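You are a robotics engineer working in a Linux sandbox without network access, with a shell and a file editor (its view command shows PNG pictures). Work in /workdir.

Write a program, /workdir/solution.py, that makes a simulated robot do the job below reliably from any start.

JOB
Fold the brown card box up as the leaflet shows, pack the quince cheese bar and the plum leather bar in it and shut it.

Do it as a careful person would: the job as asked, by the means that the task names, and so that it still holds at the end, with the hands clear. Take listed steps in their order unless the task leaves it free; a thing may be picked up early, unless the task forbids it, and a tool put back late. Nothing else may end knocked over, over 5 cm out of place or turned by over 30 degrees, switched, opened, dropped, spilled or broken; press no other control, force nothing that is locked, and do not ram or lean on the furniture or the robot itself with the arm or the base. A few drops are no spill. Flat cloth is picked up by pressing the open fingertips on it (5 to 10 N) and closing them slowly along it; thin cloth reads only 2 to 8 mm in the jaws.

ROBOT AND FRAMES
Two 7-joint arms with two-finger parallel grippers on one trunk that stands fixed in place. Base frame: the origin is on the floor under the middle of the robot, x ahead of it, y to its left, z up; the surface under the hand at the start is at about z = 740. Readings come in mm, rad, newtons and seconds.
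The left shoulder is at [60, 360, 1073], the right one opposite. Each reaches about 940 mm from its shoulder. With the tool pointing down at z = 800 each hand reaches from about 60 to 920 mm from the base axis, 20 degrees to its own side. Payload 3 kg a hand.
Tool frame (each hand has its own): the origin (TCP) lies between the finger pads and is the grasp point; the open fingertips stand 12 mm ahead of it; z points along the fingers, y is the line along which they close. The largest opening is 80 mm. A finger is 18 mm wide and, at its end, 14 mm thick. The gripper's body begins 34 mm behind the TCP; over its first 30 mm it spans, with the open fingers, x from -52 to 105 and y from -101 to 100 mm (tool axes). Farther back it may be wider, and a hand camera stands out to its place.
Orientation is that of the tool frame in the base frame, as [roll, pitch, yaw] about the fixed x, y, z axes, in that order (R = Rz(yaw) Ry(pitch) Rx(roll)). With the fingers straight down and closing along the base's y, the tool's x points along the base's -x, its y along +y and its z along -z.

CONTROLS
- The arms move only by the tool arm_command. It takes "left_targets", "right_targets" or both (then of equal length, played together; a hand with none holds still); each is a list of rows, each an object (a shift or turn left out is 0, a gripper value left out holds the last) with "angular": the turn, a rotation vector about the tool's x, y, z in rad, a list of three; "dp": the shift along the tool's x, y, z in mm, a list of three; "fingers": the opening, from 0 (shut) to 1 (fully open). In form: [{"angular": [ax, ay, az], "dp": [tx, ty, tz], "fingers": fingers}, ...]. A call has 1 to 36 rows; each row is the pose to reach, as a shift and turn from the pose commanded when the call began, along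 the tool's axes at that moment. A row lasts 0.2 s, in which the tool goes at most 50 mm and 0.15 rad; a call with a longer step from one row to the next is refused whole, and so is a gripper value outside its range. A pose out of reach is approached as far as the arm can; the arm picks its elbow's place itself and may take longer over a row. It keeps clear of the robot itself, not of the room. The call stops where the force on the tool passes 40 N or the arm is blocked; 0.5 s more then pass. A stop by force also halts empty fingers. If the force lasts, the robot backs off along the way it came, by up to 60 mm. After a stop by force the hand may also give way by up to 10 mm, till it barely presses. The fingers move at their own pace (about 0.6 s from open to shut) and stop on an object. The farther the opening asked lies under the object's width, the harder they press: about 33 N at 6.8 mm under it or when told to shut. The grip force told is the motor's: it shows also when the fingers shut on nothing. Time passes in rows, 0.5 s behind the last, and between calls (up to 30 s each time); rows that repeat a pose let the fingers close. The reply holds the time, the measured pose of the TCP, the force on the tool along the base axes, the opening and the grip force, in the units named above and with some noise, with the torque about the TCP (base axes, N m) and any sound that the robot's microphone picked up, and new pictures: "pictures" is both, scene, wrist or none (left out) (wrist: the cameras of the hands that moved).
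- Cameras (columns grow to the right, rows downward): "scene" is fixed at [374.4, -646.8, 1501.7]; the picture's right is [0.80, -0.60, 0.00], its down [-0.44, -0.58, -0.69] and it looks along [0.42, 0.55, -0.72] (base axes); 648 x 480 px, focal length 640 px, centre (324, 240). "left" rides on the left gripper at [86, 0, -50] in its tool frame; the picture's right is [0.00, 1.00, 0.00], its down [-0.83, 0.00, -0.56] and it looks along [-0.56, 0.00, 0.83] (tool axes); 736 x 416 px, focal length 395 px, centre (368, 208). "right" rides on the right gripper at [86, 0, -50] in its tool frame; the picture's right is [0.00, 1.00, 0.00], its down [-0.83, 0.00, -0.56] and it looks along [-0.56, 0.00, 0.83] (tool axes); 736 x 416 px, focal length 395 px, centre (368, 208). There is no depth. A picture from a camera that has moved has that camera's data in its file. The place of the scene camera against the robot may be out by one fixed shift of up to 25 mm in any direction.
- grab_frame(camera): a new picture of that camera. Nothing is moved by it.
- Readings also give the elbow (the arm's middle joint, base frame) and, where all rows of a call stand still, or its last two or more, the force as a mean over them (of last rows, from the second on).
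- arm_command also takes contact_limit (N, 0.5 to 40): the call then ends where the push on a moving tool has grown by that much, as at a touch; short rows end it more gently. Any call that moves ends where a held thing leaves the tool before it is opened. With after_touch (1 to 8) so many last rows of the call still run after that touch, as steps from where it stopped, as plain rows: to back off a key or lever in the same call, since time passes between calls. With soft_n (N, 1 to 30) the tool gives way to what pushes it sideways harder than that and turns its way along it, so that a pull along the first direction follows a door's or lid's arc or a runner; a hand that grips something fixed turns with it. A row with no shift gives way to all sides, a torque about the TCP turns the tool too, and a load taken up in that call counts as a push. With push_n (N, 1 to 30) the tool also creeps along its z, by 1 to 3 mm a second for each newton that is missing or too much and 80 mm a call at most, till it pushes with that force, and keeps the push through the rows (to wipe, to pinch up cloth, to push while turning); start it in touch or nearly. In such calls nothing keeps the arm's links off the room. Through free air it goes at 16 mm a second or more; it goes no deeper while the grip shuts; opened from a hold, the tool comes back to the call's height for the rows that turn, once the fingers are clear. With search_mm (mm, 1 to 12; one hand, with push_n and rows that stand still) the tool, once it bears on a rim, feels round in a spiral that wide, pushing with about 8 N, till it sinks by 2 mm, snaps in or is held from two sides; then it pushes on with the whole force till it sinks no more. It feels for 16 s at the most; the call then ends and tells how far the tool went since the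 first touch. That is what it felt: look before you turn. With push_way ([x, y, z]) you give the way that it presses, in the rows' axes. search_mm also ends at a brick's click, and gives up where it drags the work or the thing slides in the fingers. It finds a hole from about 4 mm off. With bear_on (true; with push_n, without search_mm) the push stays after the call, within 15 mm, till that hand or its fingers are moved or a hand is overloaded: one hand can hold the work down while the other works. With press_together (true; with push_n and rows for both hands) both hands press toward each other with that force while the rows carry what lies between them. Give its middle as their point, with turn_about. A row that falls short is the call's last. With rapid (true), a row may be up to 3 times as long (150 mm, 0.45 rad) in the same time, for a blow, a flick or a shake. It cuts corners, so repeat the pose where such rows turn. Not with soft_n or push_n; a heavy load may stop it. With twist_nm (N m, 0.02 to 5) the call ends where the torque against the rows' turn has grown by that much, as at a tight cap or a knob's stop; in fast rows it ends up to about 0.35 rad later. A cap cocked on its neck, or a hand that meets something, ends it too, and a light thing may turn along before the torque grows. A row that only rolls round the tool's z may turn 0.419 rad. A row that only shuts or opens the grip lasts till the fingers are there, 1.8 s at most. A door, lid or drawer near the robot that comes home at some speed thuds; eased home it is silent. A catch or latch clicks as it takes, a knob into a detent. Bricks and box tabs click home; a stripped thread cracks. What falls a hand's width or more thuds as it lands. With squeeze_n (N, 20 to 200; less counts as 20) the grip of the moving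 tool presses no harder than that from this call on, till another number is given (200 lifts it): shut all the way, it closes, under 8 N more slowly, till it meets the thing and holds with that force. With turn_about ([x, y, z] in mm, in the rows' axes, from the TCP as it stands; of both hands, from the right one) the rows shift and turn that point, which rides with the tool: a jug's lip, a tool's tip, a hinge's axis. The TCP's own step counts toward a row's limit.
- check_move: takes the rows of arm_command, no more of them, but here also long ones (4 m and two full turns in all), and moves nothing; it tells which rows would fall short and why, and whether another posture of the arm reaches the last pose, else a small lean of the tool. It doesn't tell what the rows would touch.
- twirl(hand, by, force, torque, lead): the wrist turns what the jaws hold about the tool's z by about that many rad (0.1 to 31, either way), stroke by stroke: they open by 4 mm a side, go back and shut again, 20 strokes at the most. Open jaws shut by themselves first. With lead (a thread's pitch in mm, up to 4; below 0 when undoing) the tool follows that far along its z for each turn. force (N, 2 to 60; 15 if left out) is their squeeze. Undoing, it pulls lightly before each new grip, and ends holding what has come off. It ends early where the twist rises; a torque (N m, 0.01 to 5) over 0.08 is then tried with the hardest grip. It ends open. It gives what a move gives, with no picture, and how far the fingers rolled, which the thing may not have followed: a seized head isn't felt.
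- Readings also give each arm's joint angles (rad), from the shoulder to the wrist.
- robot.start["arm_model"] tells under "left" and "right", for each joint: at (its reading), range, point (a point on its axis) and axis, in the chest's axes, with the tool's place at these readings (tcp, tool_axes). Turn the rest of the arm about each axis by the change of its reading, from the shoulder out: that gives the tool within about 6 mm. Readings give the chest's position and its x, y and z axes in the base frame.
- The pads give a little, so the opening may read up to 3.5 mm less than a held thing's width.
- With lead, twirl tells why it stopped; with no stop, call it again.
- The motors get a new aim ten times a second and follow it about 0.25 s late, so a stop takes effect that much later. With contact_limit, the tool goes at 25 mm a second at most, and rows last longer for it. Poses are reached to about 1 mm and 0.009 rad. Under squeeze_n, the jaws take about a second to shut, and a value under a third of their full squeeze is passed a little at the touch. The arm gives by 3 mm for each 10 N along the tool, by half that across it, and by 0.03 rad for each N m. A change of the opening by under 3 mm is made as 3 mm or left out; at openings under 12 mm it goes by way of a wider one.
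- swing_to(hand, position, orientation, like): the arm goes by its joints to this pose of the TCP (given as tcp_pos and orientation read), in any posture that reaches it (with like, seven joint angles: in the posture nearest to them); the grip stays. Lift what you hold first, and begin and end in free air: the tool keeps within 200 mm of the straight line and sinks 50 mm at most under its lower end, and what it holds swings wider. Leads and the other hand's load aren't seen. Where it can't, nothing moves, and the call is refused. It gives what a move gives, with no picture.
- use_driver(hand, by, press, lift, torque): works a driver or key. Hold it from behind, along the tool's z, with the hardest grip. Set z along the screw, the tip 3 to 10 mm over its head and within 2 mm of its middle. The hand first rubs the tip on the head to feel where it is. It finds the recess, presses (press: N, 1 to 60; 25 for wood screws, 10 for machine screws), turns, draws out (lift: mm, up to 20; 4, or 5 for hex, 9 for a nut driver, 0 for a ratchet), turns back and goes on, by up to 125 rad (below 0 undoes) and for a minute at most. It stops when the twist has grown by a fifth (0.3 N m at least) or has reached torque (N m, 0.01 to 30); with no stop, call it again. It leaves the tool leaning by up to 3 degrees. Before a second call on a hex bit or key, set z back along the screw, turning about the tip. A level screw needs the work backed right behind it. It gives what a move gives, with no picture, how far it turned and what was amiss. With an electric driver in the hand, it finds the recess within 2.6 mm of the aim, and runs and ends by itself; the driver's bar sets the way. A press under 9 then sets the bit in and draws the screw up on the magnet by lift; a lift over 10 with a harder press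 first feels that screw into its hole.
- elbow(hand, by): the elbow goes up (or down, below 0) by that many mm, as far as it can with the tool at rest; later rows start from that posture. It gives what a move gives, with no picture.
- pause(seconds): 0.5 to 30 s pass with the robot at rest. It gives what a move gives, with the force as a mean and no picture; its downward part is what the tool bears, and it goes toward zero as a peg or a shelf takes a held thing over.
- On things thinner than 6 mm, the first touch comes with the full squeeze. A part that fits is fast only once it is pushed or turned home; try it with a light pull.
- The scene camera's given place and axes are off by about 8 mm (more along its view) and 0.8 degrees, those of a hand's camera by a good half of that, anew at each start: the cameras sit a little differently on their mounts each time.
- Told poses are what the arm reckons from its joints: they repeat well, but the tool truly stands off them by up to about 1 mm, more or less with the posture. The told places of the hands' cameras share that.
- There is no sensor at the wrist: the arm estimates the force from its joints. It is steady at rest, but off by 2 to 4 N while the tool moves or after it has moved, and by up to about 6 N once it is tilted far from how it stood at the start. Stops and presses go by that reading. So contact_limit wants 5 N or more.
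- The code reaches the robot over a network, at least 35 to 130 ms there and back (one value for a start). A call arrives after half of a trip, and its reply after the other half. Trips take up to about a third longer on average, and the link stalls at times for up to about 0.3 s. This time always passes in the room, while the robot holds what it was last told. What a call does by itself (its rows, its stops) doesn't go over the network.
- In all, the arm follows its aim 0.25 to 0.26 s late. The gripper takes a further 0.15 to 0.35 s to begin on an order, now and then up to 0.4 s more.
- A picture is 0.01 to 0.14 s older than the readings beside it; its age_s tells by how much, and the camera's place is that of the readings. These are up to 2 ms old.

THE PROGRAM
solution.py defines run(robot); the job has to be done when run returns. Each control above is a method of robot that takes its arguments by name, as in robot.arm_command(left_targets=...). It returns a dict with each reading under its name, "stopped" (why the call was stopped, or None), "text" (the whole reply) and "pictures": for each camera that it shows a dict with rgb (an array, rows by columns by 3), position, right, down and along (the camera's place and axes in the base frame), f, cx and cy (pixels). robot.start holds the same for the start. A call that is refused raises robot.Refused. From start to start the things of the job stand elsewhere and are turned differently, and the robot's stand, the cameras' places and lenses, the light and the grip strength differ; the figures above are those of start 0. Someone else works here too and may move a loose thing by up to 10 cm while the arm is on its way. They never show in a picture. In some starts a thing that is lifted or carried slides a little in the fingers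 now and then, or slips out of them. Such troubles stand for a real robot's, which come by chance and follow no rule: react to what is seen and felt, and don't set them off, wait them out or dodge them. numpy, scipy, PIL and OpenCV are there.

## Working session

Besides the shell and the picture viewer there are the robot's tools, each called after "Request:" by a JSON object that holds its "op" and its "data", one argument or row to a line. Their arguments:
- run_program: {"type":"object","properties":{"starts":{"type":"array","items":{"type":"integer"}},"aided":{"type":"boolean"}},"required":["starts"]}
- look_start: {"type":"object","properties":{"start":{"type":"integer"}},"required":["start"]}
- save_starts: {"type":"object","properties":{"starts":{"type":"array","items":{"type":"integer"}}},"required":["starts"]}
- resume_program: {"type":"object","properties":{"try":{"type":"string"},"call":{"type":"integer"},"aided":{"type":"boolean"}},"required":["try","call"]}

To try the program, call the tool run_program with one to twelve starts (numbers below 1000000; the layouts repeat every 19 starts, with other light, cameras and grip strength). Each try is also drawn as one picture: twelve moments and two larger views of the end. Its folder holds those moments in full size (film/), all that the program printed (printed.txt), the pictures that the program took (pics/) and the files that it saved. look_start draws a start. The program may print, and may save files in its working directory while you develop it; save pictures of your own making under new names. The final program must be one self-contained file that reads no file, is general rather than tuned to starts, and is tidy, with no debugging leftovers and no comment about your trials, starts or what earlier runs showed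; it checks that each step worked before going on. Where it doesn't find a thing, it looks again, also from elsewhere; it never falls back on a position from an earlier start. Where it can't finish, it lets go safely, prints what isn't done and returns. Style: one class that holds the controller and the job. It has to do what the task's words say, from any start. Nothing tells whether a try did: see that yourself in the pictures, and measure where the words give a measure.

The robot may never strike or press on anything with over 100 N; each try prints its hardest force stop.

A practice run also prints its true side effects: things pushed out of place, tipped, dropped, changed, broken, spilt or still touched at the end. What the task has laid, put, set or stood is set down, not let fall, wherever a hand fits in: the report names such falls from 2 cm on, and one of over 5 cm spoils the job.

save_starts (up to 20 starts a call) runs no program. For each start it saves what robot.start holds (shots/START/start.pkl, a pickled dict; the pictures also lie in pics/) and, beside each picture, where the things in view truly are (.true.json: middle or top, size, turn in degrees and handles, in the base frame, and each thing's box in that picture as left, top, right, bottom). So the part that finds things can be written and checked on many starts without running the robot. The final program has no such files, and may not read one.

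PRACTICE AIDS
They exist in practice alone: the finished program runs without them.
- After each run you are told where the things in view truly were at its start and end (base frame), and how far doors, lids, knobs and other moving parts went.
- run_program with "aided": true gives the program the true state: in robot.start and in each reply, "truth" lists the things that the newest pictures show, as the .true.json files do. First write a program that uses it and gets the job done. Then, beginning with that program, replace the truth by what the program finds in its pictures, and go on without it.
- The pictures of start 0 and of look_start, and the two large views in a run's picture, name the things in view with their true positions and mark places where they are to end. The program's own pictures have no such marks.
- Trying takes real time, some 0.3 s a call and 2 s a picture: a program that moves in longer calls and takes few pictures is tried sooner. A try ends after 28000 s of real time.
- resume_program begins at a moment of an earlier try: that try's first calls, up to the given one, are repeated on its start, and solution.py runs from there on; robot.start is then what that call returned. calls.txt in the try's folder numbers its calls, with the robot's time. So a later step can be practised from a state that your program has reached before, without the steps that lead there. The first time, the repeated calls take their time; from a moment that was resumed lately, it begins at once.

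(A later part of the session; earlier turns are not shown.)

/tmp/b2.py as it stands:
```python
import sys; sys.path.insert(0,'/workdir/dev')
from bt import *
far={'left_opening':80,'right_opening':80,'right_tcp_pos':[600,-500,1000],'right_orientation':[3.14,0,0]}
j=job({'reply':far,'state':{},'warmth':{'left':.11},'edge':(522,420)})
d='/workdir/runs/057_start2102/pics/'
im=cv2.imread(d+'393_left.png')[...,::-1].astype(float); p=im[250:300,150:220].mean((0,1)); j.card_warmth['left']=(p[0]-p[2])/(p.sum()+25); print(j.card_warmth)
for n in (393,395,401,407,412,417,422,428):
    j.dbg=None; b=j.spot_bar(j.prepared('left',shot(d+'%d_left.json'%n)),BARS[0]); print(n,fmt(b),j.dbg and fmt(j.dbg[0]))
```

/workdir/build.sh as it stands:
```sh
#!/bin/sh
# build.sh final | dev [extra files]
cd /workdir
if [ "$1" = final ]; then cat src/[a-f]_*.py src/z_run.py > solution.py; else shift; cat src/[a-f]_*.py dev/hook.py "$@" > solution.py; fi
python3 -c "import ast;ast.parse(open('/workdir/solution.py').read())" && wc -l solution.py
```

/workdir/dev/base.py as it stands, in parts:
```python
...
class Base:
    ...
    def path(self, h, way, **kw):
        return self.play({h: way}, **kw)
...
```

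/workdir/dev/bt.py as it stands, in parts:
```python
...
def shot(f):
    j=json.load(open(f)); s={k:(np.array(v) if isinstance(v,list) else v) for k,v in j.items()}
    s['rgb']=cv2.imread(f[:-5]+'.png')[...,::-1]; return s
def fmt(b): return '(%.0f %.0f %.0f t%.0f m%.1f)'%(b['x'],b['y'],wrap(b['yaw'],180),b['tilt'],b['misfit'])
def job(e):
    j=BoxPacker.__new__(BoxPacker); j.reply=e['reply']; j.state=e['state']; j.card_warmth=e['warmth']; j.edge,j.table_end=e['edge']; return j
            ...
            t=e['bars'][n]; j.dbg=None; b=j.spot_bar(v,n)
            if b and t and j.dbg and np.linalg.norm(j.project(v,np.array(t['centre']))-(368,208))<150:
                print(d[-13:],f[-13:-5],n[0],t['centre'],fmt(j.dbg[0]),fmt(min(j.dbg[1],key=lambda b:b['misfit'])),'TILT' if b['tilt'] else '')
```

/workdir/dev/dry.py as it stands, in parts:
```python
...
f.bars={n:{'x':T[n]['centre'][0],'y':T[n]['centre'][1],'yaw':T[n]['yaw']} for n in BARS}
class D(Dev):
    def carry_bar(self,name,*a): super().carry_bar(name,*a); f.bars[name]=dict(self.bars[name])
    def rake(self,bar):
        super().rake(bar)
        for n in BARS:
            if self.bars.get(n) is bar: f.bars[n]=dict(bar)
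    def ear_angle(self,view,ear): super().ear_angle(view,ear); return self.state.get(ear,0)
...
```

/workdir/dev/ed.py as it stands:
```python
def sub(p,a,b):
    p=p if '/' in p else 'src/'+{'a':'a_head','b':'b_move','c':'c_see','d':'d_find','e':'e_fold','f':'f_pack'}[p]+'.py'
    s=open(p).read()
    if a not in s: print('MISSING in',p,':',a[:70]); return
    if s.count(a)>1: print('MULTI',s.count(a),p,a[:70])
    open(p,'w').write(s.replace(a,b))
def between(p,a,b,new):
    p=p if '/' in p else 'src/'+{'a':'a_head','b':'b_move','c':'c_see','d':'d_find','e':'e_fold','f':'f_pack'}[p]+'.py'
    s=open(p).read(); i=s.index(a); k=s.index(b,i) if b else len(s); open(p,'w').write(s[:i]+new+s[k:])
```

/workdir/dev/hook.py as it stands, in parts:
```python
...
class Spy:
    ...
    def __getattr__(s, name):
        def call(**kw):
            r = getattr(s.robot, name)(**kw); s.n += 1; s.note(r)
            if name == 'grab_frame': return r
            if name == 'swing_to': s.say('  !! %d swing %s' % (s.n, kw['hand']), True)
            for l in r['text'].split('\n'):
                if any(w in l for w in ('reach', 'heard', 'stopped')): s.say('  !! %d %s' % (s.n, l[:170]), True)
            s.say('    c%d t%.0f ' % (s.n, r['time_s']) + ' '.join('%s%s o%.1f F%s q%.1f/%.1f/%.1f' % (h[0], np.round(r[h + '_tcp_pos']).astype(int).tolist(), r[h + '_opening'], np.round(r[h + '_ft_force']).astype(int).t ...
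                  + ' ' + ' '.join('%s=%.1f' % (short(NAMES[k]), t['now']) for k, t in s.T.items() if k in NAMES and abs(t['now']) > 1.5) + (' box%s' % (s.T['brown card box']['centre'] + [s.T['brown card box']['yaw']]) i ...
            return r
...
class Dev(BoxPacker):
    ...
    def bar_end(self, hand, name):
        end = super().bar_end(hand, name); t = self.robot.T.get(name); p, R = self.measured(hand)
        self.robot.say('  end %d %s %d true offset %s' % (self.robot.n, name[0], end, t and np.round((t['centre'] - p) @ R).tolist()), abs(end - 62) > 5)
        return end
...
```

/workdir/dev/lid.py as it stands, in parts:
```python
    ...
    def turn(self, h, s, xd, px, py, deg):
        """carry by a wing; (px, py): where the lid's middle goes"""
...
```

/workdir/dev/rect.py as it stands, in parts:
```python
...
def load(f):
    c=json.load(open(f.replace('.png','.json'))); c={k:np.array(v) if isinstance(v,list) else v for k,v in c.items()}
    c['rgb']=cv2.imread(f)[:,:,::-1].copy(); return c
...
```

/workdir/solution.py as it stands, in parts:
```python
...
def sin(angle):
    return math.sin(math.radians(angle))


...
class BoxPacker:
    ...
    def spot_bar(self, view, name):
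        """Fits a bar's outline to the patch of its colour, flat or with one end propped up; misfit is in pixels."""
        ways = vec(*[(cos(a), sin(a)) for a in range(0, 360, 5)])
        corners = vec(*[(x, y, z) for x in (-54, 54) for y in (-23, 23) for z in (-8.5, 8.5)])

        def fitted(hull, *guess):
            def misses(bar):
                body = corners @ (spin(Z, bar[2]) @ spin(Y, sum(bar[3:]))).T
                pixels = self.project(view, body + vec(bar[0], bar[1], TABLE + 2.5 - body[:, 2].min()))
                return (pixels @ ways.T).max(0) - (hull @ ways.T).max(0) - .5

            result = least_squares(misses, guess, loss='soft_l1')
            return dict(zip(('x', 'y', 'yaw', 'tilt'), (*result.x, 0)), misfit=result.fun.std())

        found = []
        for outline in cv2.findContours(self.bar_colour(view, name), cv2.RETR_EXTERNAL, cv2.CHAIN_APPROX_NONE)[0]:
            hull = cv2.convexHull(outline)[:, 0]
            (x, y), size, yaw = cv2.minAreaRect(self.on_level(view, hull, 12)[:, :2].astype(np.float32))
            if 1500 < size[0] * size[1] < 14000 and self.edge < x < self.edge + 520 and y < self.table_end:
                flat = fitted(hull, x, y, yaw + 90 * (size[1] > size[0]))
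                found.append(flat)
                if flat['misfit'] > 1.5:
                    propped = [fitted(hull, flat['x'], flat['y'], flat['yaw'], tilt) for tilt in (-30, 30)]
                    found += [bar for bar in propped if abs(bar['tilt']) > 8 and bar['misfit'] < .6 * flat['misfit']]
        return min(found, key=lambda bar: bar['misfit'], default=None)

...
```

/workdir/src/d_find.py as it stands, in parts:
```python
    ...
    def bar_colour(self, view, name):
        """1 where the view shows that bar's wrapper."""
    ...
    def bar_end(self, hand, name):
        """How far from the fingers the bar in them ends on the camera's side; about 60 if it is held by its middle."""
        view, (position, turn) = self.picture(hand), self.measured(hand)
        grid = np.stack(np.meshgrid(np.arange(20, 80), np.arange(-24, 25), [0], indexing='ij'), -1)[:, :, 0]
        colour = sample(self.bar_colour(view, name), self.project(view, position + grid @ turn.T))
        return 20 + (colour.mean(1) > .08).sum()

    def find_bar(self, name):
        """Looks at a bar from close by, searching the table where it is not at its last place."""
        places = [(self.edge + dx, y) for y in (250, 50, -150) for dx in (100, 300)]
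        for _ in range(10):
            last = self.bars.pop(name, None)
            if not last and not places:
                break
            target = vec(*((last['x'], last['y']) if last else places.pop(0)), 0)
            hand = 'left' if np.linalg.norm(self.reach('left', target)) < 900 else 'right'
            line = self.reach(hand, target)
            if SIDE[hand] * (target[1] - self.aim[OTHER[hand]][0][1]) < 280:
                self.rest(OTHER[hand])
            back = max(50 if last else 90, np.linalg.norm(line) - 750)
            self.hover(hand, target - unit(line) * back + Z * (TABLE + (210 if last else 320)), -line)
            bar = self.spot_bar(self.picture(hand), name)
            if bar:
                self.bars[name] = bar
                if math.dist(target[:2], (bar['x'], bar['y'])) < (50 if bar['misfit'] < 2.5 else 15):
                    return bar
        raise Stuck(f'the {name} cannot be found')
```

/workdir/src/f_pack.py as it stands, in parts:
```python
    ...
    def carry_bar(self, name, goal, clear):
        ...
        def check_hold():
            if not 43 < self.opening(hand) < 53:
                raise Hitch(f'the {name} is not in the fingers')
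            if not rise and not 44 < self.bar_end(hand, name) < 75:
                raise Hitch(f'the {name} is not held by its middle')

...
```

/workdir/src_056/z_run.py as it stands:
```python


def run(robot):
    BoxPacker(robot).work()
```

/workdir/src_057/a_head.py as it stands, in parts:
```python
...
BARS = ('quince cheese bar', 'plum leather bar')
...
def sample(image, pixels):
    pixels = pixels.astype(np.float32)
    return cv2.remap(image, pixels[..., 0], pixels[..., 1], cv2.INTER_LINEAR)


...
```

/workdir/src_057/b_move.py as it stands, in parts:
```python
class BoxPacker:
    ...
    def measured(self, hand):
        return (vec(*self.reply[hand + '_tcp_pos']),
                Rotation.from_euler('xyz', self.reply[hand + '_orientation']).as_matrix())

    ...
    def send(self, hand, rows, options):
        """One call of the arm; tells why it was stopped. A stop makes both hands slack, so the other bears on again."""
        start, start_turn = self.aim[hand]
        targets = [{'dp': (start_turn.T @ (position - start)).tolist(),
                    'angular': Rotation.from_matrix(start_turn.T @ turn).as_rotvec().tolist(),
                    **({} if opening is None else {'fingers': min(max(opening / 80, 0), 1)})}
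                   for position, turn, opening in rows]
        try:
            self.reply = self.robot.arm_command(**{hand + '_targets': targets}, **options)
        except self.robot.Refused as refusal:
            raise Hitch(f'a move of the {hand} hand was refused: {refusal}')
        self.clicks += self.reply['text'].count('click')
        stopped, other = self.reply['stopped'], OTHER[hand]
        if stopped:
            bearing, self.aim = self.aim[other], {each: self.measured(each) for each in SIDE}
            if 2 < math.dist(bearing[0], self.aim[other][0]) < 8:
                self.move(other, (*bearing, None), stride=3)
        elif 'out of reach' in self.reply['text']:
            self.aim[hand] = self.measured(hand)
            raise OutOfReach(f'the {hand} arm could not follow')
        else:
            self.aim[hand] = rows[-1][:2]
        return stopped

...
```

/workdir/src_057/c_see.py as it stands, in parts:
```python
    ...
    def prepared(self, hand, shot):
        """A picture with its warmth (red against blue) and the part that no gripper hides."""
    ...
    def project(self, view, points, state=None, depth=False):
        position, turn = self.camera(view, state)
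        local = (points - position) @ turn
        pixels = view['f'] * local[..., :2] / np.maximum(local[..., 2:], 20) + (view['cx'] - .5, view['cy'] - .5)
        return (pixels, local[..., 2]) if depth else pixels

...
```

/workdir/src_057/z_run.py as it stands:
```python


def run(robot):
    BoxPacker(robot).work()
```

```bash
cd /workdir; grep -v "look\|^ok" runs/060_start2102/trace.txt | cut -c1-75; cat runs/060_start2102/printed.txt; cat > /tmp/e.py <<'EOF'
import sys; sys.path.insert(0,'/workdir/dev')
from bt import *
rows=[]
for d in sorted(sum([glob.glob('/workdir/runs/%s_start*'%r) for r in sys.argv[1:]],[])):
    log=pickle.load(open(d+'/log.pkl','rb'))
    fs=sorted(f for f in glob.glob(d+'/pics/*.json') if '/000_' not in f and 'true' not in f)[-len(log):]
    for f,e in zip(fs,log):
        if 'bar_end' not in e['stack']: continue
        j=job(e); v=j.prepared(e['hand'],shot(f))
        im=v['rgb'].astype(np.uint8).copy()
        for n,c in zip(BARS,((255,0,0),(0,255,0))):
            cs=cv2.findContours(j.bar_colour(v,n),cv2.RETR_LIST,cv2.CHAIN_APPROX_NONE)[0]; cv2.drawContours(im,cs,-1,c,2)
        rows.append(cv2.resize(im[...,::-1],(368,208)))
while len(rows)%4: rows.append(rows[0]*0)
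cv2.imwrite('/workdir/pics/ends.png',np.vstack([np.hstack(rows[i:i+4]) for i in range(0,len(rows),4)]))
EOF
python3 /tmp/e.py 059 060
```

```text
    c3 t769 l[650, 329, 950] o80.0 F[0, 0, 1] q-0.5/0.2/0.8 flap=47.0 w-=92
  bar 4 q (699 326 90) tilt 0 misfit 0.6 err 0.4 -0.1 -0.5
    c5 t772 l[699, 326, 782] o69.9 F[0, 0, 0] q-0.1/0.1/0.6 flap=47.0 w-=92
    c6 t774 l[699, 326, 760] o69.9 F[0, 0, 1] q-0.1/0.1/0.6 flap=47.0 w-=92
    c7 t776 l[699, 326, 760] o48.1 F[0, 0, 1] q-0.1/0.1/0.6 flap=47.0 w-=92
  end 8 q 63 true offset [57.0, -3.0, 10.0]
    c10 t779 l[579, 79, 822] o48.0 F[-1, 0, 2] q-0.1/0.1/0.6 flap=47.0 w-=9
  end 11 q 63 true offset [57.0, -3.0, 11.0]
    c13 t781 l[580, 78, 772] o47.9 F[0, 0, 1] q-0.1/0.1/0.5 flap=47.0 w-=92
    c14 t782 l[581, 78, 768] o47.9 F[-1, -1, 8] q-0.1/0.1/0.5 flap=47.0 w-=
    c15 t784 l[581, 78, 768] o54.8 F[0, -1, 2] q-0.1/0.1/0.5 flap=47.0 w-=9
    c16 t785 l[579, 79, 843] o54.8 F[-1, 0, 1] q-0.1/0.1/0.6 flap=47.0 w-=9
    c18 t788 l[536, 103, 950] o79.8 F[0, 0, 0] q-0.2/0.0/0.8 flap=47.0 w-=9
    c20 t790 l[538, 152, 950] o79.8 F[0, -1, 0] q-0.2/0.0/0.7 flap=47.0 w-=
  bar 21 q (585 131 86) tilt -31 misfit 1.2 err 2.6 -0.7 -2.8
    c22 t793 l[584, 132, 823] o69.8 F[0, 0, 2] q-0.1/0.1/0.5 flap=47.0 w-=9
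    c23 t795 l[585, 131, 793] o69.8 F[0, 0, 1] q-0.1/0.1/0.5 flap=47.0 w-=9
    c24 t797 l[585, 131, 793] o48.6 F[0, 0, 1] q-0.1/0.1/0.5 flap=47.0 w-=9
    c26 t799 l[580, 81, 853] o47.9 F[0, -1, 0] q-0.1/0.1/0.6 flap=47.0 w-=9
    c28 t801 l[581, 81, 803] o47.9 F[1, 0, -1] q-0.1/0.1/0.5 flap=47.0 w-=9
    c29 t804 l[581, 81, 764] o47.9 F[0, 1, 2] q-0.1/0.1/0.5 flap=47.0 w-=92
    c30 t806 l[581, 81, 763] o54.9 F[1, 0, 1] q-0.1/0.1/0.5 flap=47.0 w-=92
    c31 t806 l[580, 81, 843] o54.9 F[0, 0, 0] q-0.1/0.1/0.6 flap=47.0 w-=92
    c33 t810 l[538, 105, 951] o80.0 F[1, -1, 0] q-0.2/0.1/0.8 flap=47.0 w-=
  bar 34 q (582 74 88) tilt 0 misfit 1.1 err 1.1 -0.8 -0.6
    c35 t813 l[601, 420, 1000] o80.0 F[0, -1, 1] q-0.4/0.0/0.9 flap=47.0 w-
    c38 t817 l[734, 327, 950] o80.0 F[1, 0, 1] q-0.5/0.3/1.0 flap=47.0 w-=9
  bar 39 p (784 325 89) tilt 0 misfit 0.6 err -0.2 -0.2 -0.6
    c40 t820 l[783, 325, 782] o69.9 F[2, 0, 2] q-0.2/0.2/0.8 flap=47.0 w-=9
    c41 t822 l[783, 326, 759] o69.9 F[1, 0, 1] q-0.2/0.2/0.8 flap=47.0 w-=9
    c42 t824 l[783, 326, 759] o47.9 F[1, 0, 1] q-0.2/0.2/0.8 flap=47.0 w-=9
  end 43 p 53 true offset [-1.0, 0.0, 9.0]
    c45 t827 l[651, 81, 822] o47.9 F[0, -1, 0] q-0.2/0.2/0.7 flap=47.0 w-=9
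  end 46 p 53 true offset [-0.0, 0.0, 10.0]
    c48 t829 l[651, 81, 772] o47.9 F[0, -1, 0] q-0.2/0.2/0.6 flap=47.0 w-=9
    c49 t830 l[650, 81, 763] o47.9 F[0, -1, 1] q-0.2/0.2/0.6 flap=47.0 w-=9
    c50 t832 l[650, 81, 763] o54.8 F[1, -1, 2] q-0.2/0.2/0.6 flap=47.0 w-=9
    c51 t833 l[651, 81, 842] o54.8 F[0, 0, 0] q-0.2/0.2/0.7 flap=47.0 w-=92
    c53 t836 l[606, 102, 950] o79.8 F[0, 0, 1] q-0.4/0.2/0.9 flap=47.0 w-=9
  bar 54 p (653 80 89) tilt 0 misfit 0.7 err 2.6 -1.3 -0.9
```

View /workdir/pics/ends.png

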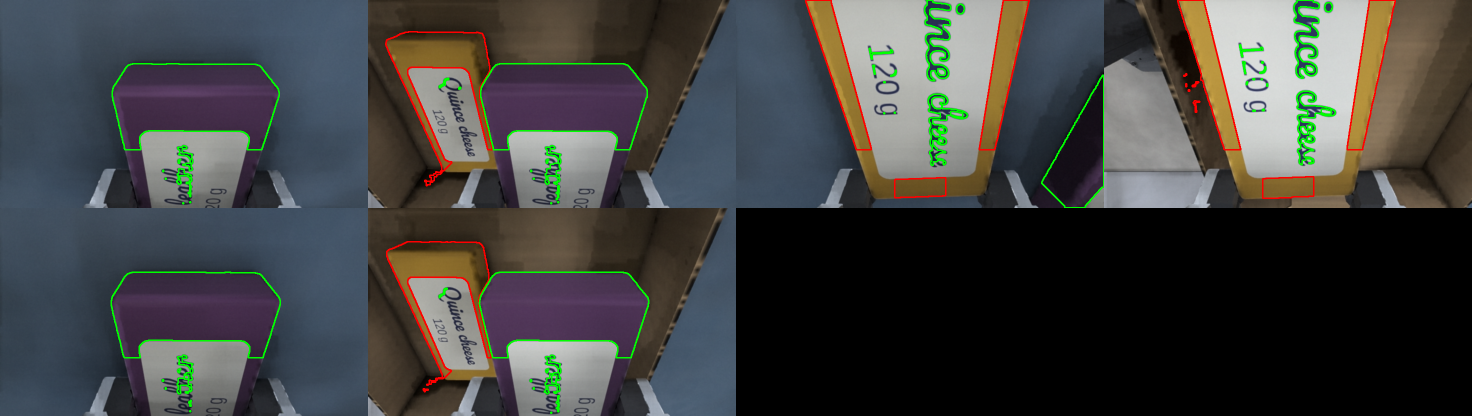

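```bash
cd /workdir; cat > /tmp/e2.py <<'EOF'
import sys; sys.path.insert(0,'/workdir/dev')
from bt import *
np.set_printoptions(linewidth=250)
for d in sorted(sum([glob.glob('/workdir/runs/%s_start*'%r) for r in sys.argv[1:]],[])):
    log=pickle.load(open(d+'/log.pkl','rb'))
    fs=sorted(f for f in glob.glob(d+'/pics/*.json') if '/000_' not in f and 'true' not in f)[-len(log):]
    for f,e in zip(fs,log):
        if 'bar_end' not in e['stack']: continue
        j=job(e); v=j.prepared(e['hand'],shot(f)); position,turn=j.measured('left')
        grid = np.stack(np.meshgrid(np.arange(20, 86,2), np.arange(-26, 27), [0], indexing='ij'), -1)[:, :, 0]
        for n in BARS:
            print(n[0],sample(j.bar_colour(v,n), j.project(v, position + grid @ turn.T)).sum(1))
    print([round(j.state['left',k],2) for k in range(8)])
print(' ',np.arange(20,86,2))
EOF
python3 /tmp/e2.py 060
```

```text
q [ 0  0  0  0  0  0  0 11 10 11 10 10 10 10 10 11 11 10 11 10 10 10 10 10 10 11 11 11  0  0  0  0  0]
p [ 0  0  0  2  4  2  4  1  2  3  3  4  1  6 10  2  2  0  0  1  3  1  2  4  4  1  4  7  0  0  0  0  0]
q [ 0  0  0  0  0  0  0 11 11 10 11 11 10 10 10 11 11 11 12 12 12 11 10 10 10 10 10 11  0  0  0  0  0]
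p [0 0 0 3 4 1 5 1 4 4 2 3 3 5 6 1 1 4 1 2 3 5 3 4 1 1 5 2 0 0 0 0 0]
q [0 0 0 0 0 0 0 0 0 0 0 0 0 0 0 0 0 0 0 0 0 0 0 0 0 0 0 0 0 0 0 0 0]
p [ 4  2  2  1  1  3  8 12 12 13 46 46 46 46 46 46 46 44 42 39 35  0  0  0  0  0  0  0  0  0  0  0  0]
q [0 0 0 0 0 0 0 1 1 1 1 1 1 1 1 1 1 2 3 4 6 9 9 9 9 0 0 0 0 0 0 0 0]
p [ 4  2  4  2  2  3  3 10 11 13 46 46 46 46 46 46 45 44 42 39 35  0  0  0  0  0  0  0  0  0  0  0  0]
[-2.89, 1.67, 7.35, -0.02, -0.2, -0.12, -0.07, -0.09]
  [20 22 24 26 28 30 32 34 36 38 40 42 44 46 48 50 52 54 56 58 60 62 64 66 68 70 72 74 76 78 80 82 84]
```

```bash
cd /workdir; python3 - <<'EOF'
exec(open('dev/ed.py').read())
sub('d',"np.arange(20, 80), np.arange(-24, 25)","np.arange(40, 80), np.arange(-26, 27)")
sub('d',"return 20 + (colour.mean(1) > .08).sum()","return 40 + (colour.mean(1) > .1).sum()")
sub('d',"How far from the fingers the bar in them ends on the camera's side; about 60 if it is held by its middle.","How far from the fingers the bar in them is seen to end: about 60 if it is held by its middle.")
sub('f',"44 < self.bar_end(hand, name) < 75","45 < self.bar_end(hand, name) < 71")
sub('dev/hook.py',"abs(end - 62) > 5","abs(end - 61) > 4")
EOF
./build.sh dev dev/x4.py
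```

```text
1264 solution.py
```

Request:
{"op": "resume_program", "data": {
  "try": "057_start2102",
  "call": 328,
  "aided": true
}}

```text
start 2102: the program ran to its end; ended at 831 s after 50 calls; force stops 0; side effects: none; picture: runs/061_start2102/film.png
truly, at the start (base frame, mm): brown card box middle [701.0, -136.0, 741.0], turned 177.0 degrees; quince cheese bar middle [732.0, 117.0, 750.0], turned -113.0 degrees; brown card box inside top [701.0, -138.0, 743.0], turned 177.0 degrees; plum leather bar middle [885.0, 94.0, 750.0], turned 111.0 degrees; brown card box right back ear middle [581.0, -240.0, 741.0], turned to 0.0 degrees (shut 90.0, open 0.0); brown card box right lid wing middle [585.0, -350.0, 741.0], turned to 0.0 degrees (shut 90.0, open 0.0); brown card box right side middle [586.0, -130.0, 741.0], turned to 0.0 degrees (shut 90.0, open 0.0); brown card box inner wall middle [709.0, 29.0, 741.0], turned to 0.0 degrees (shut 90.0, open 0.0); brown card box wall top middle [708.0, 2.0, 741.0], turned to -0.0 degrees (shut 90.0, open 0.0); brown card box right front ear middle [591.0, -18.0, 741.0], turned to -0.0 degrees (shut 90.0, open 0.0); brown card box back wall middle [696.0, -246.0, 741.0], turned to -0.0 degrees (shut 90.0, open 0.0); brown card box front wall middle [707.0, -25.0, 741.0], turned to -0.0 degrees (shut 90.0, open 0.0); brown card box lid middle [691.0, -352.0, 741.0], turned to 0.0 degrees (shut 90.0, open 0.0); brown card box left front ear middle [822.0, -29.0, 741.0], turned to -0.0 degrees (shut 90.0, open 0.0); brown card box lid flap middle [686.0, -453.0, 741.0], turned to 0.0 degrees (shut 90.0, open 0.0)
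truly, at the end (base frame, mm): brown card box middle [616.0, 85.0, 741.0], turned 180.0 degrees; quince cheese bar middle [581.0, 79.0, 753.0], turned -90.0 degrees; brown card box inside top [616.0, 83.0, 743.0], turned 180.0 degrees; plum leather bar middle [650.0, 80.0, 753.0], turned 90.0 degrees; brown card box wall top middle [616.0, 168.0, 790.0], turned to 80.9 degrees (shut 90.0, open 0.0); brown card box inner wall middle [616.0, 164.0, 767.0], turned to 98.1 degrees (shut 90.0, open 0.0); brown card box front wall middle [616.0, 171.0, 766.0], turned to 89.5 degrees (shut 90.0, open 0.0); brown card box right side middle [524.0, 85.0, 766.0], turned to 89.2 degrees (shut 90.0, open 0.0); brown card box right front ear middle [554.0, 168.0, 766.0], turned to 89.6 degrees (shut 90.0, open 0.0); brown card box lid flap middle [615.0, -225.0, 767.0], turned to 47.0 degrees (shut 90.0, open 0.0); brown card box left front ear middle [678.0, 168.0, 765.0], turned to 89.6 degrees (shut 90.0, open 0.0); brown card box left side middle [707.0, 84.0, 766.0], turned to 90.3 degrees (shut 90.0, open 0.0); brown card box right back ear middle [551.0, -2.0, 766.0], turned to 83.4 degrees (shut 90.0, open 0.0); brown card box left back ear middle [680.0, -2.0, 765.0], turned to 83.6 degrees (shut 90.0, open 0.0); brown card box right lid wing middle [529.0, -134.0, 767.0], turned to 92.3 degrees (shut 90.0, open 0.0); brown card box left lid wing middle [701.0, -134.0, 767.0], turned to 92.6 degrees (shut 90.0, open 0.0)
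truly, parts that move: brown card box right back ear turns from 90 (shut) to 0 (open) degrees: 0 at the start, 0 to 83.4 on the way, 83.4 at the end; brown card box right lid wing turns from 90 (shut) to 0 (open) degrees: 0 at the start, 0 to 92.3 on the way, 92.3 at the end; brown card box right side turns from 90 (shut) to 0 (open) degrees: 0 at the start, 0 to 89.2 on the way, 89.2 at the end; brown card box inner wall turns from 90 (shut) to 0 (open) degrees: 0 at the start, 0 to 98.1 on the way, 98.1 at the end; brown card box wall top turns from 90 (shut) to 0 (open) degrees: -0 at the start, -0 to 80.9 on the way, 80.9 at the end; brown card box right front ear turns from 90 (shut) to 0 (open) degrees: -0 at the start, -0 to 89.6 on the way, 89.6 at the end; brown card box back wall turns from 90 (shut) to 0 (open) degrees: -0 at the start, -0 to 3.7 on the way, 3.7 at the end; brown card box front wall turns from 90 (shut) to 0 (open) degrees: -0 at the start, -0 to 89.5 on the way, 89.5 at the end
Moving the quince cheese bar: the quince cheese bar is not held by its middle
```

```bash
cd /workdir; grep -v "look\|^ok" runs/061_start2102/trace.txt | cut -c1-75; cat runs/061_start2102/printed.txt
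```

```text
    c3 t769 l[649, 329, 950] o80.0 F[0, 0, 1] q-0.5/0.2/0.8 flap=47.0 w-=92
  bar 4 q (699 326 90) tilt 0 misfit 0.7 err 0.3 0.0 -0.4
    c5 t772 l[700, 327, 782] o69.9 F[0, 0, 0] q-0.1/0.1/0.6 flap=47.0 w-=92
    c6 t774 l[699, 326, 760] o69.9 F[0, 0, 0] q-0.1/0.1/0.6 flap=47.0 w-=92
    c7 t776 l[699, 326, 760] o48.0 F[0, 0, 0] q-0.1/0.1/0.6 flap=47.0 w-=92
  end 8 q 76 true offset [57.0, -2.0, 10.0]
    c9 t778 l[699, 326, 760] o54.0 F[0, 0, 0] q-0.1/0.1/0.6 flap=47.0 w-=92
    c10 t779 l[699, 326, 819] o54.0 F[0, 0, 2] q-0.1/0.1/0.7 flap=47.0 w-=9
    c12 t783 l[650, 329, 950] o80.0 F[0, -1, 0] q-0.4/0.2/0.8 flap=47.0 w-=
    c14 t784 l[647, 381, 950] o80.0 F[1, -3, 2] q-0.5/0.2/0.8 flap=47.0 w-=
  bar 15 q (696 383 93) tilt 0 misfit 0.7 err 0.4 -0.4 -0.4
    c16 t788 l[697, 383, 782] o70.0 F[1, 0, 0] q-0.1/0.2/0.6 flap=47.0 w-=9
    c17 t790 l[697, 383, 760] o70.0 F[0, -1, 0] q-0.1/0.2/0.6 flap=47.0 w-=
    c18 t792 l[697, 383, 760] o47.9 F[1, -1, 0] q-0.1/0.2/0.6 flap=47.0 w-=
  end 19 q 63 true offset [0.0, -0.0, 10.0]
    c21 t795 l[580, 79, 821] o47.9 F[0, 0, 0] q-0.1/0.1/0.6 flap=47.0 w-=92
  end 22 q 63 true offset [1.0, 1.0, 11.0]
    c24 t797 l[581, 79, 771] o47.9 F[0, 0, 1] q-0.1/0.1/0.5 flap=47.0 w-=92
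    c25 t799 l[581, 79, 763] o47.9 F[0, 0, 4] q-0.1/0.1/0.5 flap=47.0 w-=92
    c26 t800 l[581, 79, 761] o54.8 F[1, 0, 2] q-0.1/0.1/0.5 flap=47.0 w-=92
    c27 t801 l[580, 80, 841] o54.8 F[1, 0, 0] q-0.1/0.1/0.6 flap=47.0 w-=92
    c29 t804 l[537, 103, 949] o79.8 F[1, 0, 0] q-0.2/0.0/0.8 flap=47.0 w-=9
  bar 30 q (583 78 89) tilt 0 misfit 1.1 err 1.6 -0.5 -1.2
    c31 t807 l[598, 420, 1001] o79.8 F[0, 0, 0] q-0.4/0.0/0.9 flap=47.0 w-=
    c34 t811 l[735, 327, 949] o79.8 F[-1, 0, 1] q-0.5/0.3/1.0 flap=47.0 w-=
  bar 35 p (784 325 90) tilt 0 misfit 0.6 err 0.0 -0.3 -0.5
    c36 t814 l[784, 326, 782] o69.8 F[1, 0, 1] q-0.2/0.2/0.8 flap=47.0 w-=9
    c37 t816 l[783, 326, 760] o69.8 F[1, -1, 1] q-0.2/0.2/0.8 flap=47.0 w-=
    c38 t818 l[783, 326, 760] o47.7 F[1, -1, 1] q-0.2/0.2/0.8 flap=47.0 w-=
  end 39 p 63 true offset [-1.0, -0.0, 10.0]
    c41 t822 l[650, 80, 822] o47.7 F[0, 0, 0] q-0.2/0.2/0.7 flap=47.0 w-=92
  end 42 p 63 true offset [-1.0, 0.0, 10.0]
    c44 t824 l[649, 80, 772] o47.7 F[0, 1, 0] q-0.2/0.2/0.6 flap=47.0 w-=92
    c45 t825 l[650, 80, 763] o47.9 F[0, 1, 0] q-0.2/0.2/0.6 flap=47.0 w-=92
    c46 t826 l[650, 80, 763] o54.8 F[0, 1, 0] q-0.2/0.2/0.6 flap=47.0 w-=92
    c47 t827 l[650, 80, 843] o54.8 F[0, -1, 2] q-0.2/0.2/0.7 flap=47.0 w-=9
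    c49 t831 l[605, 101, 950] o79.8 F[0, 0, 1] q-0.4/0.2/0.9 flap=47.0 w-=9
  bar 50 p (652 79 89) tilt 0 misfit 0.7 err 2.0 -1.5 -0.8
Moving the quince cheese bar: the quince cheese bar is not held by its middle
```

```bash
cd /workdir; python3 - <<'EOF'
exec(open('dev/ed.py').read())
sub('d',"(50 if bar['misfit'] < 2.5 else 15)","(15 if bar['misfit'] > 2.5 or bar['tilt'] else 50)")
sub('dev/bt.py',"if b and t and j.dbg and np","if b and t and b['tilt'] and np")
sub('dev/bt.py',"fmt(j.dbg[0]),fmt(min(j.dbg[1],key=lambda b:b['misfit']))","fmt(b),j.project(v,np.array(t['centre'])).round()")
sub('dev/bt.py',"<150","<450")
EOF
./build.sh dev; python3 dev/bt.py 056 054 051 048 045 | tail -30; sed -n 30,130p runs/057_start2101/calls.txt | tr '\n' ';' | sed 's/arm_command/a/g;s/grab_frame/G/g'; ls runs/057_start2101/pics/*.png | head -36 | xargs -n1 basename | tr '\n' ' '; grep -h "passed its limit" runs/05[146]_start*/loud.txt | cut -c1-60 | sort | uniq -c | sort -rn | head -40
```

```text
1255 solution.py
054_start1462 020_left q [731.0, 35.0, 750.0] (699 59 -27 t-28 m4.0) [207. 287.] TILT
054_start1462 365_left p [785.0, 325.0, 750.0] (740 274 31 t144 m7.7) [754. 231.] TILT
054_start1480 359_left p [750.0, 325.0, 750.0] (727 276 27 t32 m6.4) [750. 163.] TILT
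054_start1482 032_left p [845.0, 185.0, 750.0] (815 200 -71 t-20 m4.3) [226. 316.] TILT
054_start1482 379_left p [786.0, 324.0, 750.0] (733 277 31 t-144 m7.4) [745. 252.] TILT
054_start1504 370_left p [785.0, 324.0, 750.0] (755 266 22 t-29 m9.9) [775. 237.] TILT
054_start1525 032_left p [808.0, 105.0, 750.0] (778 124 -28 t-22 m5.1) [127. 291.] TILT
054_start1525 362_left p [785.0, 327.0, 750.0] (737 277 31 t-144 m7.5) [750. 233.] TILT
054_start1552 032_left p [899.0, 167.0, 750.0] (840 188 -32 t-34 m4.3) [205. 310.] TILT
054_start1552 367_left p [835.0, 326.0, 750.0] (802 281 17 t27 m3.5) [733. 251.] TILT
056_start1611 380_left p [702.0, 325.0, 750.0] (679 273 29 t-34 m8.4) [761. 147.] TILT
056_start1650 357_left p [784.0, 324.0, 750.0] (754 273 20 t-30 m6.4) [754. 230.] TILT
056_start1673 020_left p [833.0, 47.0, 750.0] (771 23 -17 t-32 m6.6) [493. 334.] TILT
056_start1673 033_left p [833.0, 47.0, 750.0] (797 59 -71 t-18 m5.0) [ 79. 308.] TILT
056_start1673 376_left p [785.0, 324.0, 750.0] (758 267 22 t-29 m9.1) [774. 225.] TILT
056_start1712 377_left p [786.0, 325.0, 750.0] (755 275 21 t-28 m7.5) [757. 233.] TILT
056_start1752 033_left p [768.0, 27.0, 750.0] (736 86 -76 t-139 m5.1) [ 21. 255.] TILT
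056_start1752 384_left p [788.0, 324.0, 750.0] (758 270 22 t-29 m8.3) [765. 232.] TILT
056_start1792 029_left p [848.0, -23.0, 750.0] (812 13 -54 t-33 m3.9) [289. 349.] TILT
056_start1792 390_left p [784.0, 281.0, 750.0] (753 250 -4 t155 m4.5) [699. 252.] TILT
056_start1831 396_left p [783.0, 325.0, 750.0] (754 272 22 t-28 m8.1) [766. 237.] TILT
056_start1831 409_left p [783.0, 325.0, 750.0] (753 271 22 t-29 m8.7) [767. 236.] TILT
056_start1831 423_left p [783.0, 325.0, 750.0] (752 271 22 t-29 m8.3) [765. 240.] TILT
056_start1874 364_left p [785.0, 326.0, 750.0] (754 268 22 t151 m9.4) [774. 233.] TILT
056_start1914 398_left p [784.0, 326.0, 750.0] (758 273 21 t-28 m6.7) [762. 227.] TILT
056_start1948 367_left p [783.0, 325.0, 750.0] (749 273 21 t-29 m8.5) [763. 246.] TILT
056_start1985 033_left p [911.0, -126.0, 750.0] (870 -80 -53 t162 m3.5) [ 27. 371.] TILT
056_start1985 383_left p [787.0, 282.0, 750.0] (750 262 55 t27 m4.7) [687. 260.] TILT
056_start2022 033_left p [702.0, 111.0, 750.0] (705 158 -71 t-40 m8.9) [ 1. 59.] TILT
056_start2022 371_left p [702.0, 326.0, 750.0] (679 277 25 t32 m5.9) [748. 155.] TILT
30 56.9 s a;31 59.4 s a;32 60.4 s a;33 66.5 s a;34 66.6 s G;35 70.8 s a;36 72.5 s a;37 74.4 s a;38 77.5 s a;39 78.8 s a;40 80.1 s a;41 82.3 s a;42 83.3 s a;43 86.8 s a;44 86.9 s G;45 90.2 s a;46 91.8 s a;47 91.8 s G;48 94.1 s a;49 95.9 s a;50 99.9 s a;51 100.8 s a;52 103.5 s a;53 103.6 s G;54 106.1 s a;55 106.1 s G;56 108.2 s a;57 110.0 s a;58 111.7 s a;59 112.5 s a;60 114.6 s a;61 114.7 s G;62 116.8 s a;63 118.6 s a;64 120.0 s a;65 120.7 s a;66 122.8 s a;67 122.9 s G;68 127.6 s a;69 129.4 s a;70 132.5 s a;71 135.5 s a;72 137.8 s a;73 137.9 s G;74 138.1 s G;75 140.7 s a;76 147.8 s a;77 154.4 s pause;78 156.8 s a;79 159.0 s a;80 159.1 s G;81 161.6 s a;82 168.8 s a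;83 175.3 s pause;84 177.8 s a;85 179.8 s a;86 179.8 s G;87 182.1 s a;88 183.3 s a;89 184.8 s a;90 186.0 s a;91 186.9 s a;92 188.9 s a;93 188.9 s G;94 191.7 s a;95 199.1 s a;96 205.7 s pause;97 208.0 s a;98 209.9 s a;99 210.0 s G;100 211.7 s a;101 211.8 s G;102 214.3 s a;103 215.9 s a;104 221.6 s a;105 222.8 s a;106 223.8 s a;107 229.7 s a;108 229.8 s G;109 235.3 s a;110 236.6 s a;111 239.8 s a;112 243.0 s a;113 245.3 s a;114 245.3 s G;115 245.6 s G;116 248.1 s a;117 255.3 s a;118 262.0 s pause;119 264.5 s a;120 266.7 s a;121 266.7 s G;122 269.2 s a;123 276.6 s a;124 283.1 s pause;125 285.6 s a;126 287.5 s a;127 287.6 s G;128 289.3 s a;129 289.3 s G;130 292.1 s a;000_left.png 000_right.png 000_scene.png 004_right.png 006_right.png 009_right.png 013_left.png 015_left.png 018_left.png 020_left.png 033_left.png 035_left.png 043_left.png 056_left.png 059_right.png 067_right.png 070_right.png 077_right.png 084_right.png 092_right.png 093_right.png 101_right.png 109_right.png 117_right.png 125_right.png 127_right.png 135_right.png 142_right.png 143_right.png 151_right.png 158_right.png 160_right.png 168_right.png 170_left.png 173_right.png 190_right.png       2   !! 209 stopped in row 1 (left hand): the force on the tool
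      1   !! 98 stopped in row 5 (right hand): the force on the tool
      1   !! 98 stopped in row 33 (right hand): the force on the too
      1   !! 87 stopped in row 10 (right hand): the force on the too
      1   !! 82 stopped in row 10 (right hand): the force on the too
      1   !! 79 stopped in row 32 (right hand): the force on the too
      1   !! 77 stopped in row 9 (right hand): the force on the tool
      1   !! 74 stopped in row 31 (right hand): the force on the too
      1   !! 70 stopped in row 32 (right hand): the force on the too
      1   !! 68 stopped in row 33 (right hand): the force on the too
      1   !! 68 stopped in row 17 (right hand): the force on the too
      1   !! 655 stopped in row 1 (left hand): the force on the tool
      1   !! 56 stopped in row 4 (right hand): the force on the tool
      1   !! 51 stopped in row 13 (right hand): the force on the too
      1   !! 502 stopped in row 1 (left hand): the force on the tool
      1   !! 50 stopped in row 8 (right hand): the force on the tool
      1   !! 438 stopped in row 14 (right hand): the force on the to
      1   !! 429 stopped in row 1 (left hand): the force on the tool
      1   !! 423 stopped in row 14 (right hand): the force on the to
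      1   !! 374 stopped in row 5 (left hand): the force on the tool
      1   !! 37 stopped in row 1 (left hand): the force on the tool 
      1   !! 294 stopped in row 1 (right hand): the force on the too
      1   !! 210 stopped in row 7 (left hand): the force on the tool
      1   !! 210 stopped in row 2 (left hand): the force on the tool
      1   !! 200 stopped in row 7 (left hand): the force on the tool
      1   !! 200 stopped in row 1 (left hand): the force on the tool
      1   !! 199 stopped in row 1 (left hand): the force on the tool
      1   !! 194 stopped in row 1 (left hand): the force on the tool
      1   !! 193 stopped in row 8 (left hand): the force on the tool
      1   !! 184 stopped in row 4 (right hand): the force on the too
      1   !! 184 stopped in row 1 (left hand): the force on the tool
      1   !! 183 stopped in row 1 (left hand): the force on the tool
      1   !! 177 stopped in row 11 (left hand): the force on the too
      1   !! 116 stopped in row 32 (right hand): the force on the to
      1   !! 110 stopped in row 21 (right hand): the force on the to
      1   !! 106 stopped in row 32 (right hand): the force on the to
      1   !! 103 stopped in row 16 (right hand): the force on the to
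```

```bash
cd /workdir; python3 - <<'EOF'
exec(open('dev/ed.py').read())
sub('d',"""                if flat['misfit'] > 1.5:
                    propped = [fitted(hull, flat['x'], flat['y'], flat['yaw'], tilt) for tilt in (-30, 30)]
                    found += [bar for bar in propped if abs(bar['tilt']) > 8 and bar['misfit'] < .6 * flat['misfit']]
""","""                for tilt in (-30, 30) if flat['misfit'] > 1.5 else ():
                    propped = fitted(hull, flat['x'], flat['y'], flat['yaw'], tilt)
                    if abs(sin(propped['tilt'])) > .15 and propped['misfit'] < min(.6 * flat['misfit'], 3):
                        found.append(propped)
""")
EOF
./build.sh dev; python3 dev/bt.py 056 054 051 048 045 | tail; python3 /tmp/b2.py; python3 - <<'EOF'
s=open('/workdir/dev/dry.py').read()
if 'bar_end' not in s:
    s=s.replace("class D(Dev):\n","class D(Dev):\n    def bar_end(self,*a): super().bar_end(*a); return 61\n")
    open('/workdir/dev/dry.py','w').write(s)
EOF
python3 dev/dry.py 0 520 2>&1 | tail -2; ./build.sh final; awk 'length>120' solution.py; rm -rf src_062; cp -r src src_062; cp solution.py dev/final_062.py
```

```text
1256 solution.py
{'left': np.float64(0.11628129265822934)}
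393 (584 137 85 t-29 m1.7) None
395 (584 135 84 t-28 m1.9) None
401 (578 134 83 t-22 m2.1) None
407 (576 132 83 t-21 m1.9) None
412 (576 130 83 t-20 m1.8) None
417 (576 129 83 t-20 m2.0) None
422 (577 129 83 t-20 m1.9) None
428 (582 123 85 t0 m2.1) None
The box is folded, packed and shut.
robot s 723.7999999999998 calls 344 cpu 28.308083732
1174 solution.py
```

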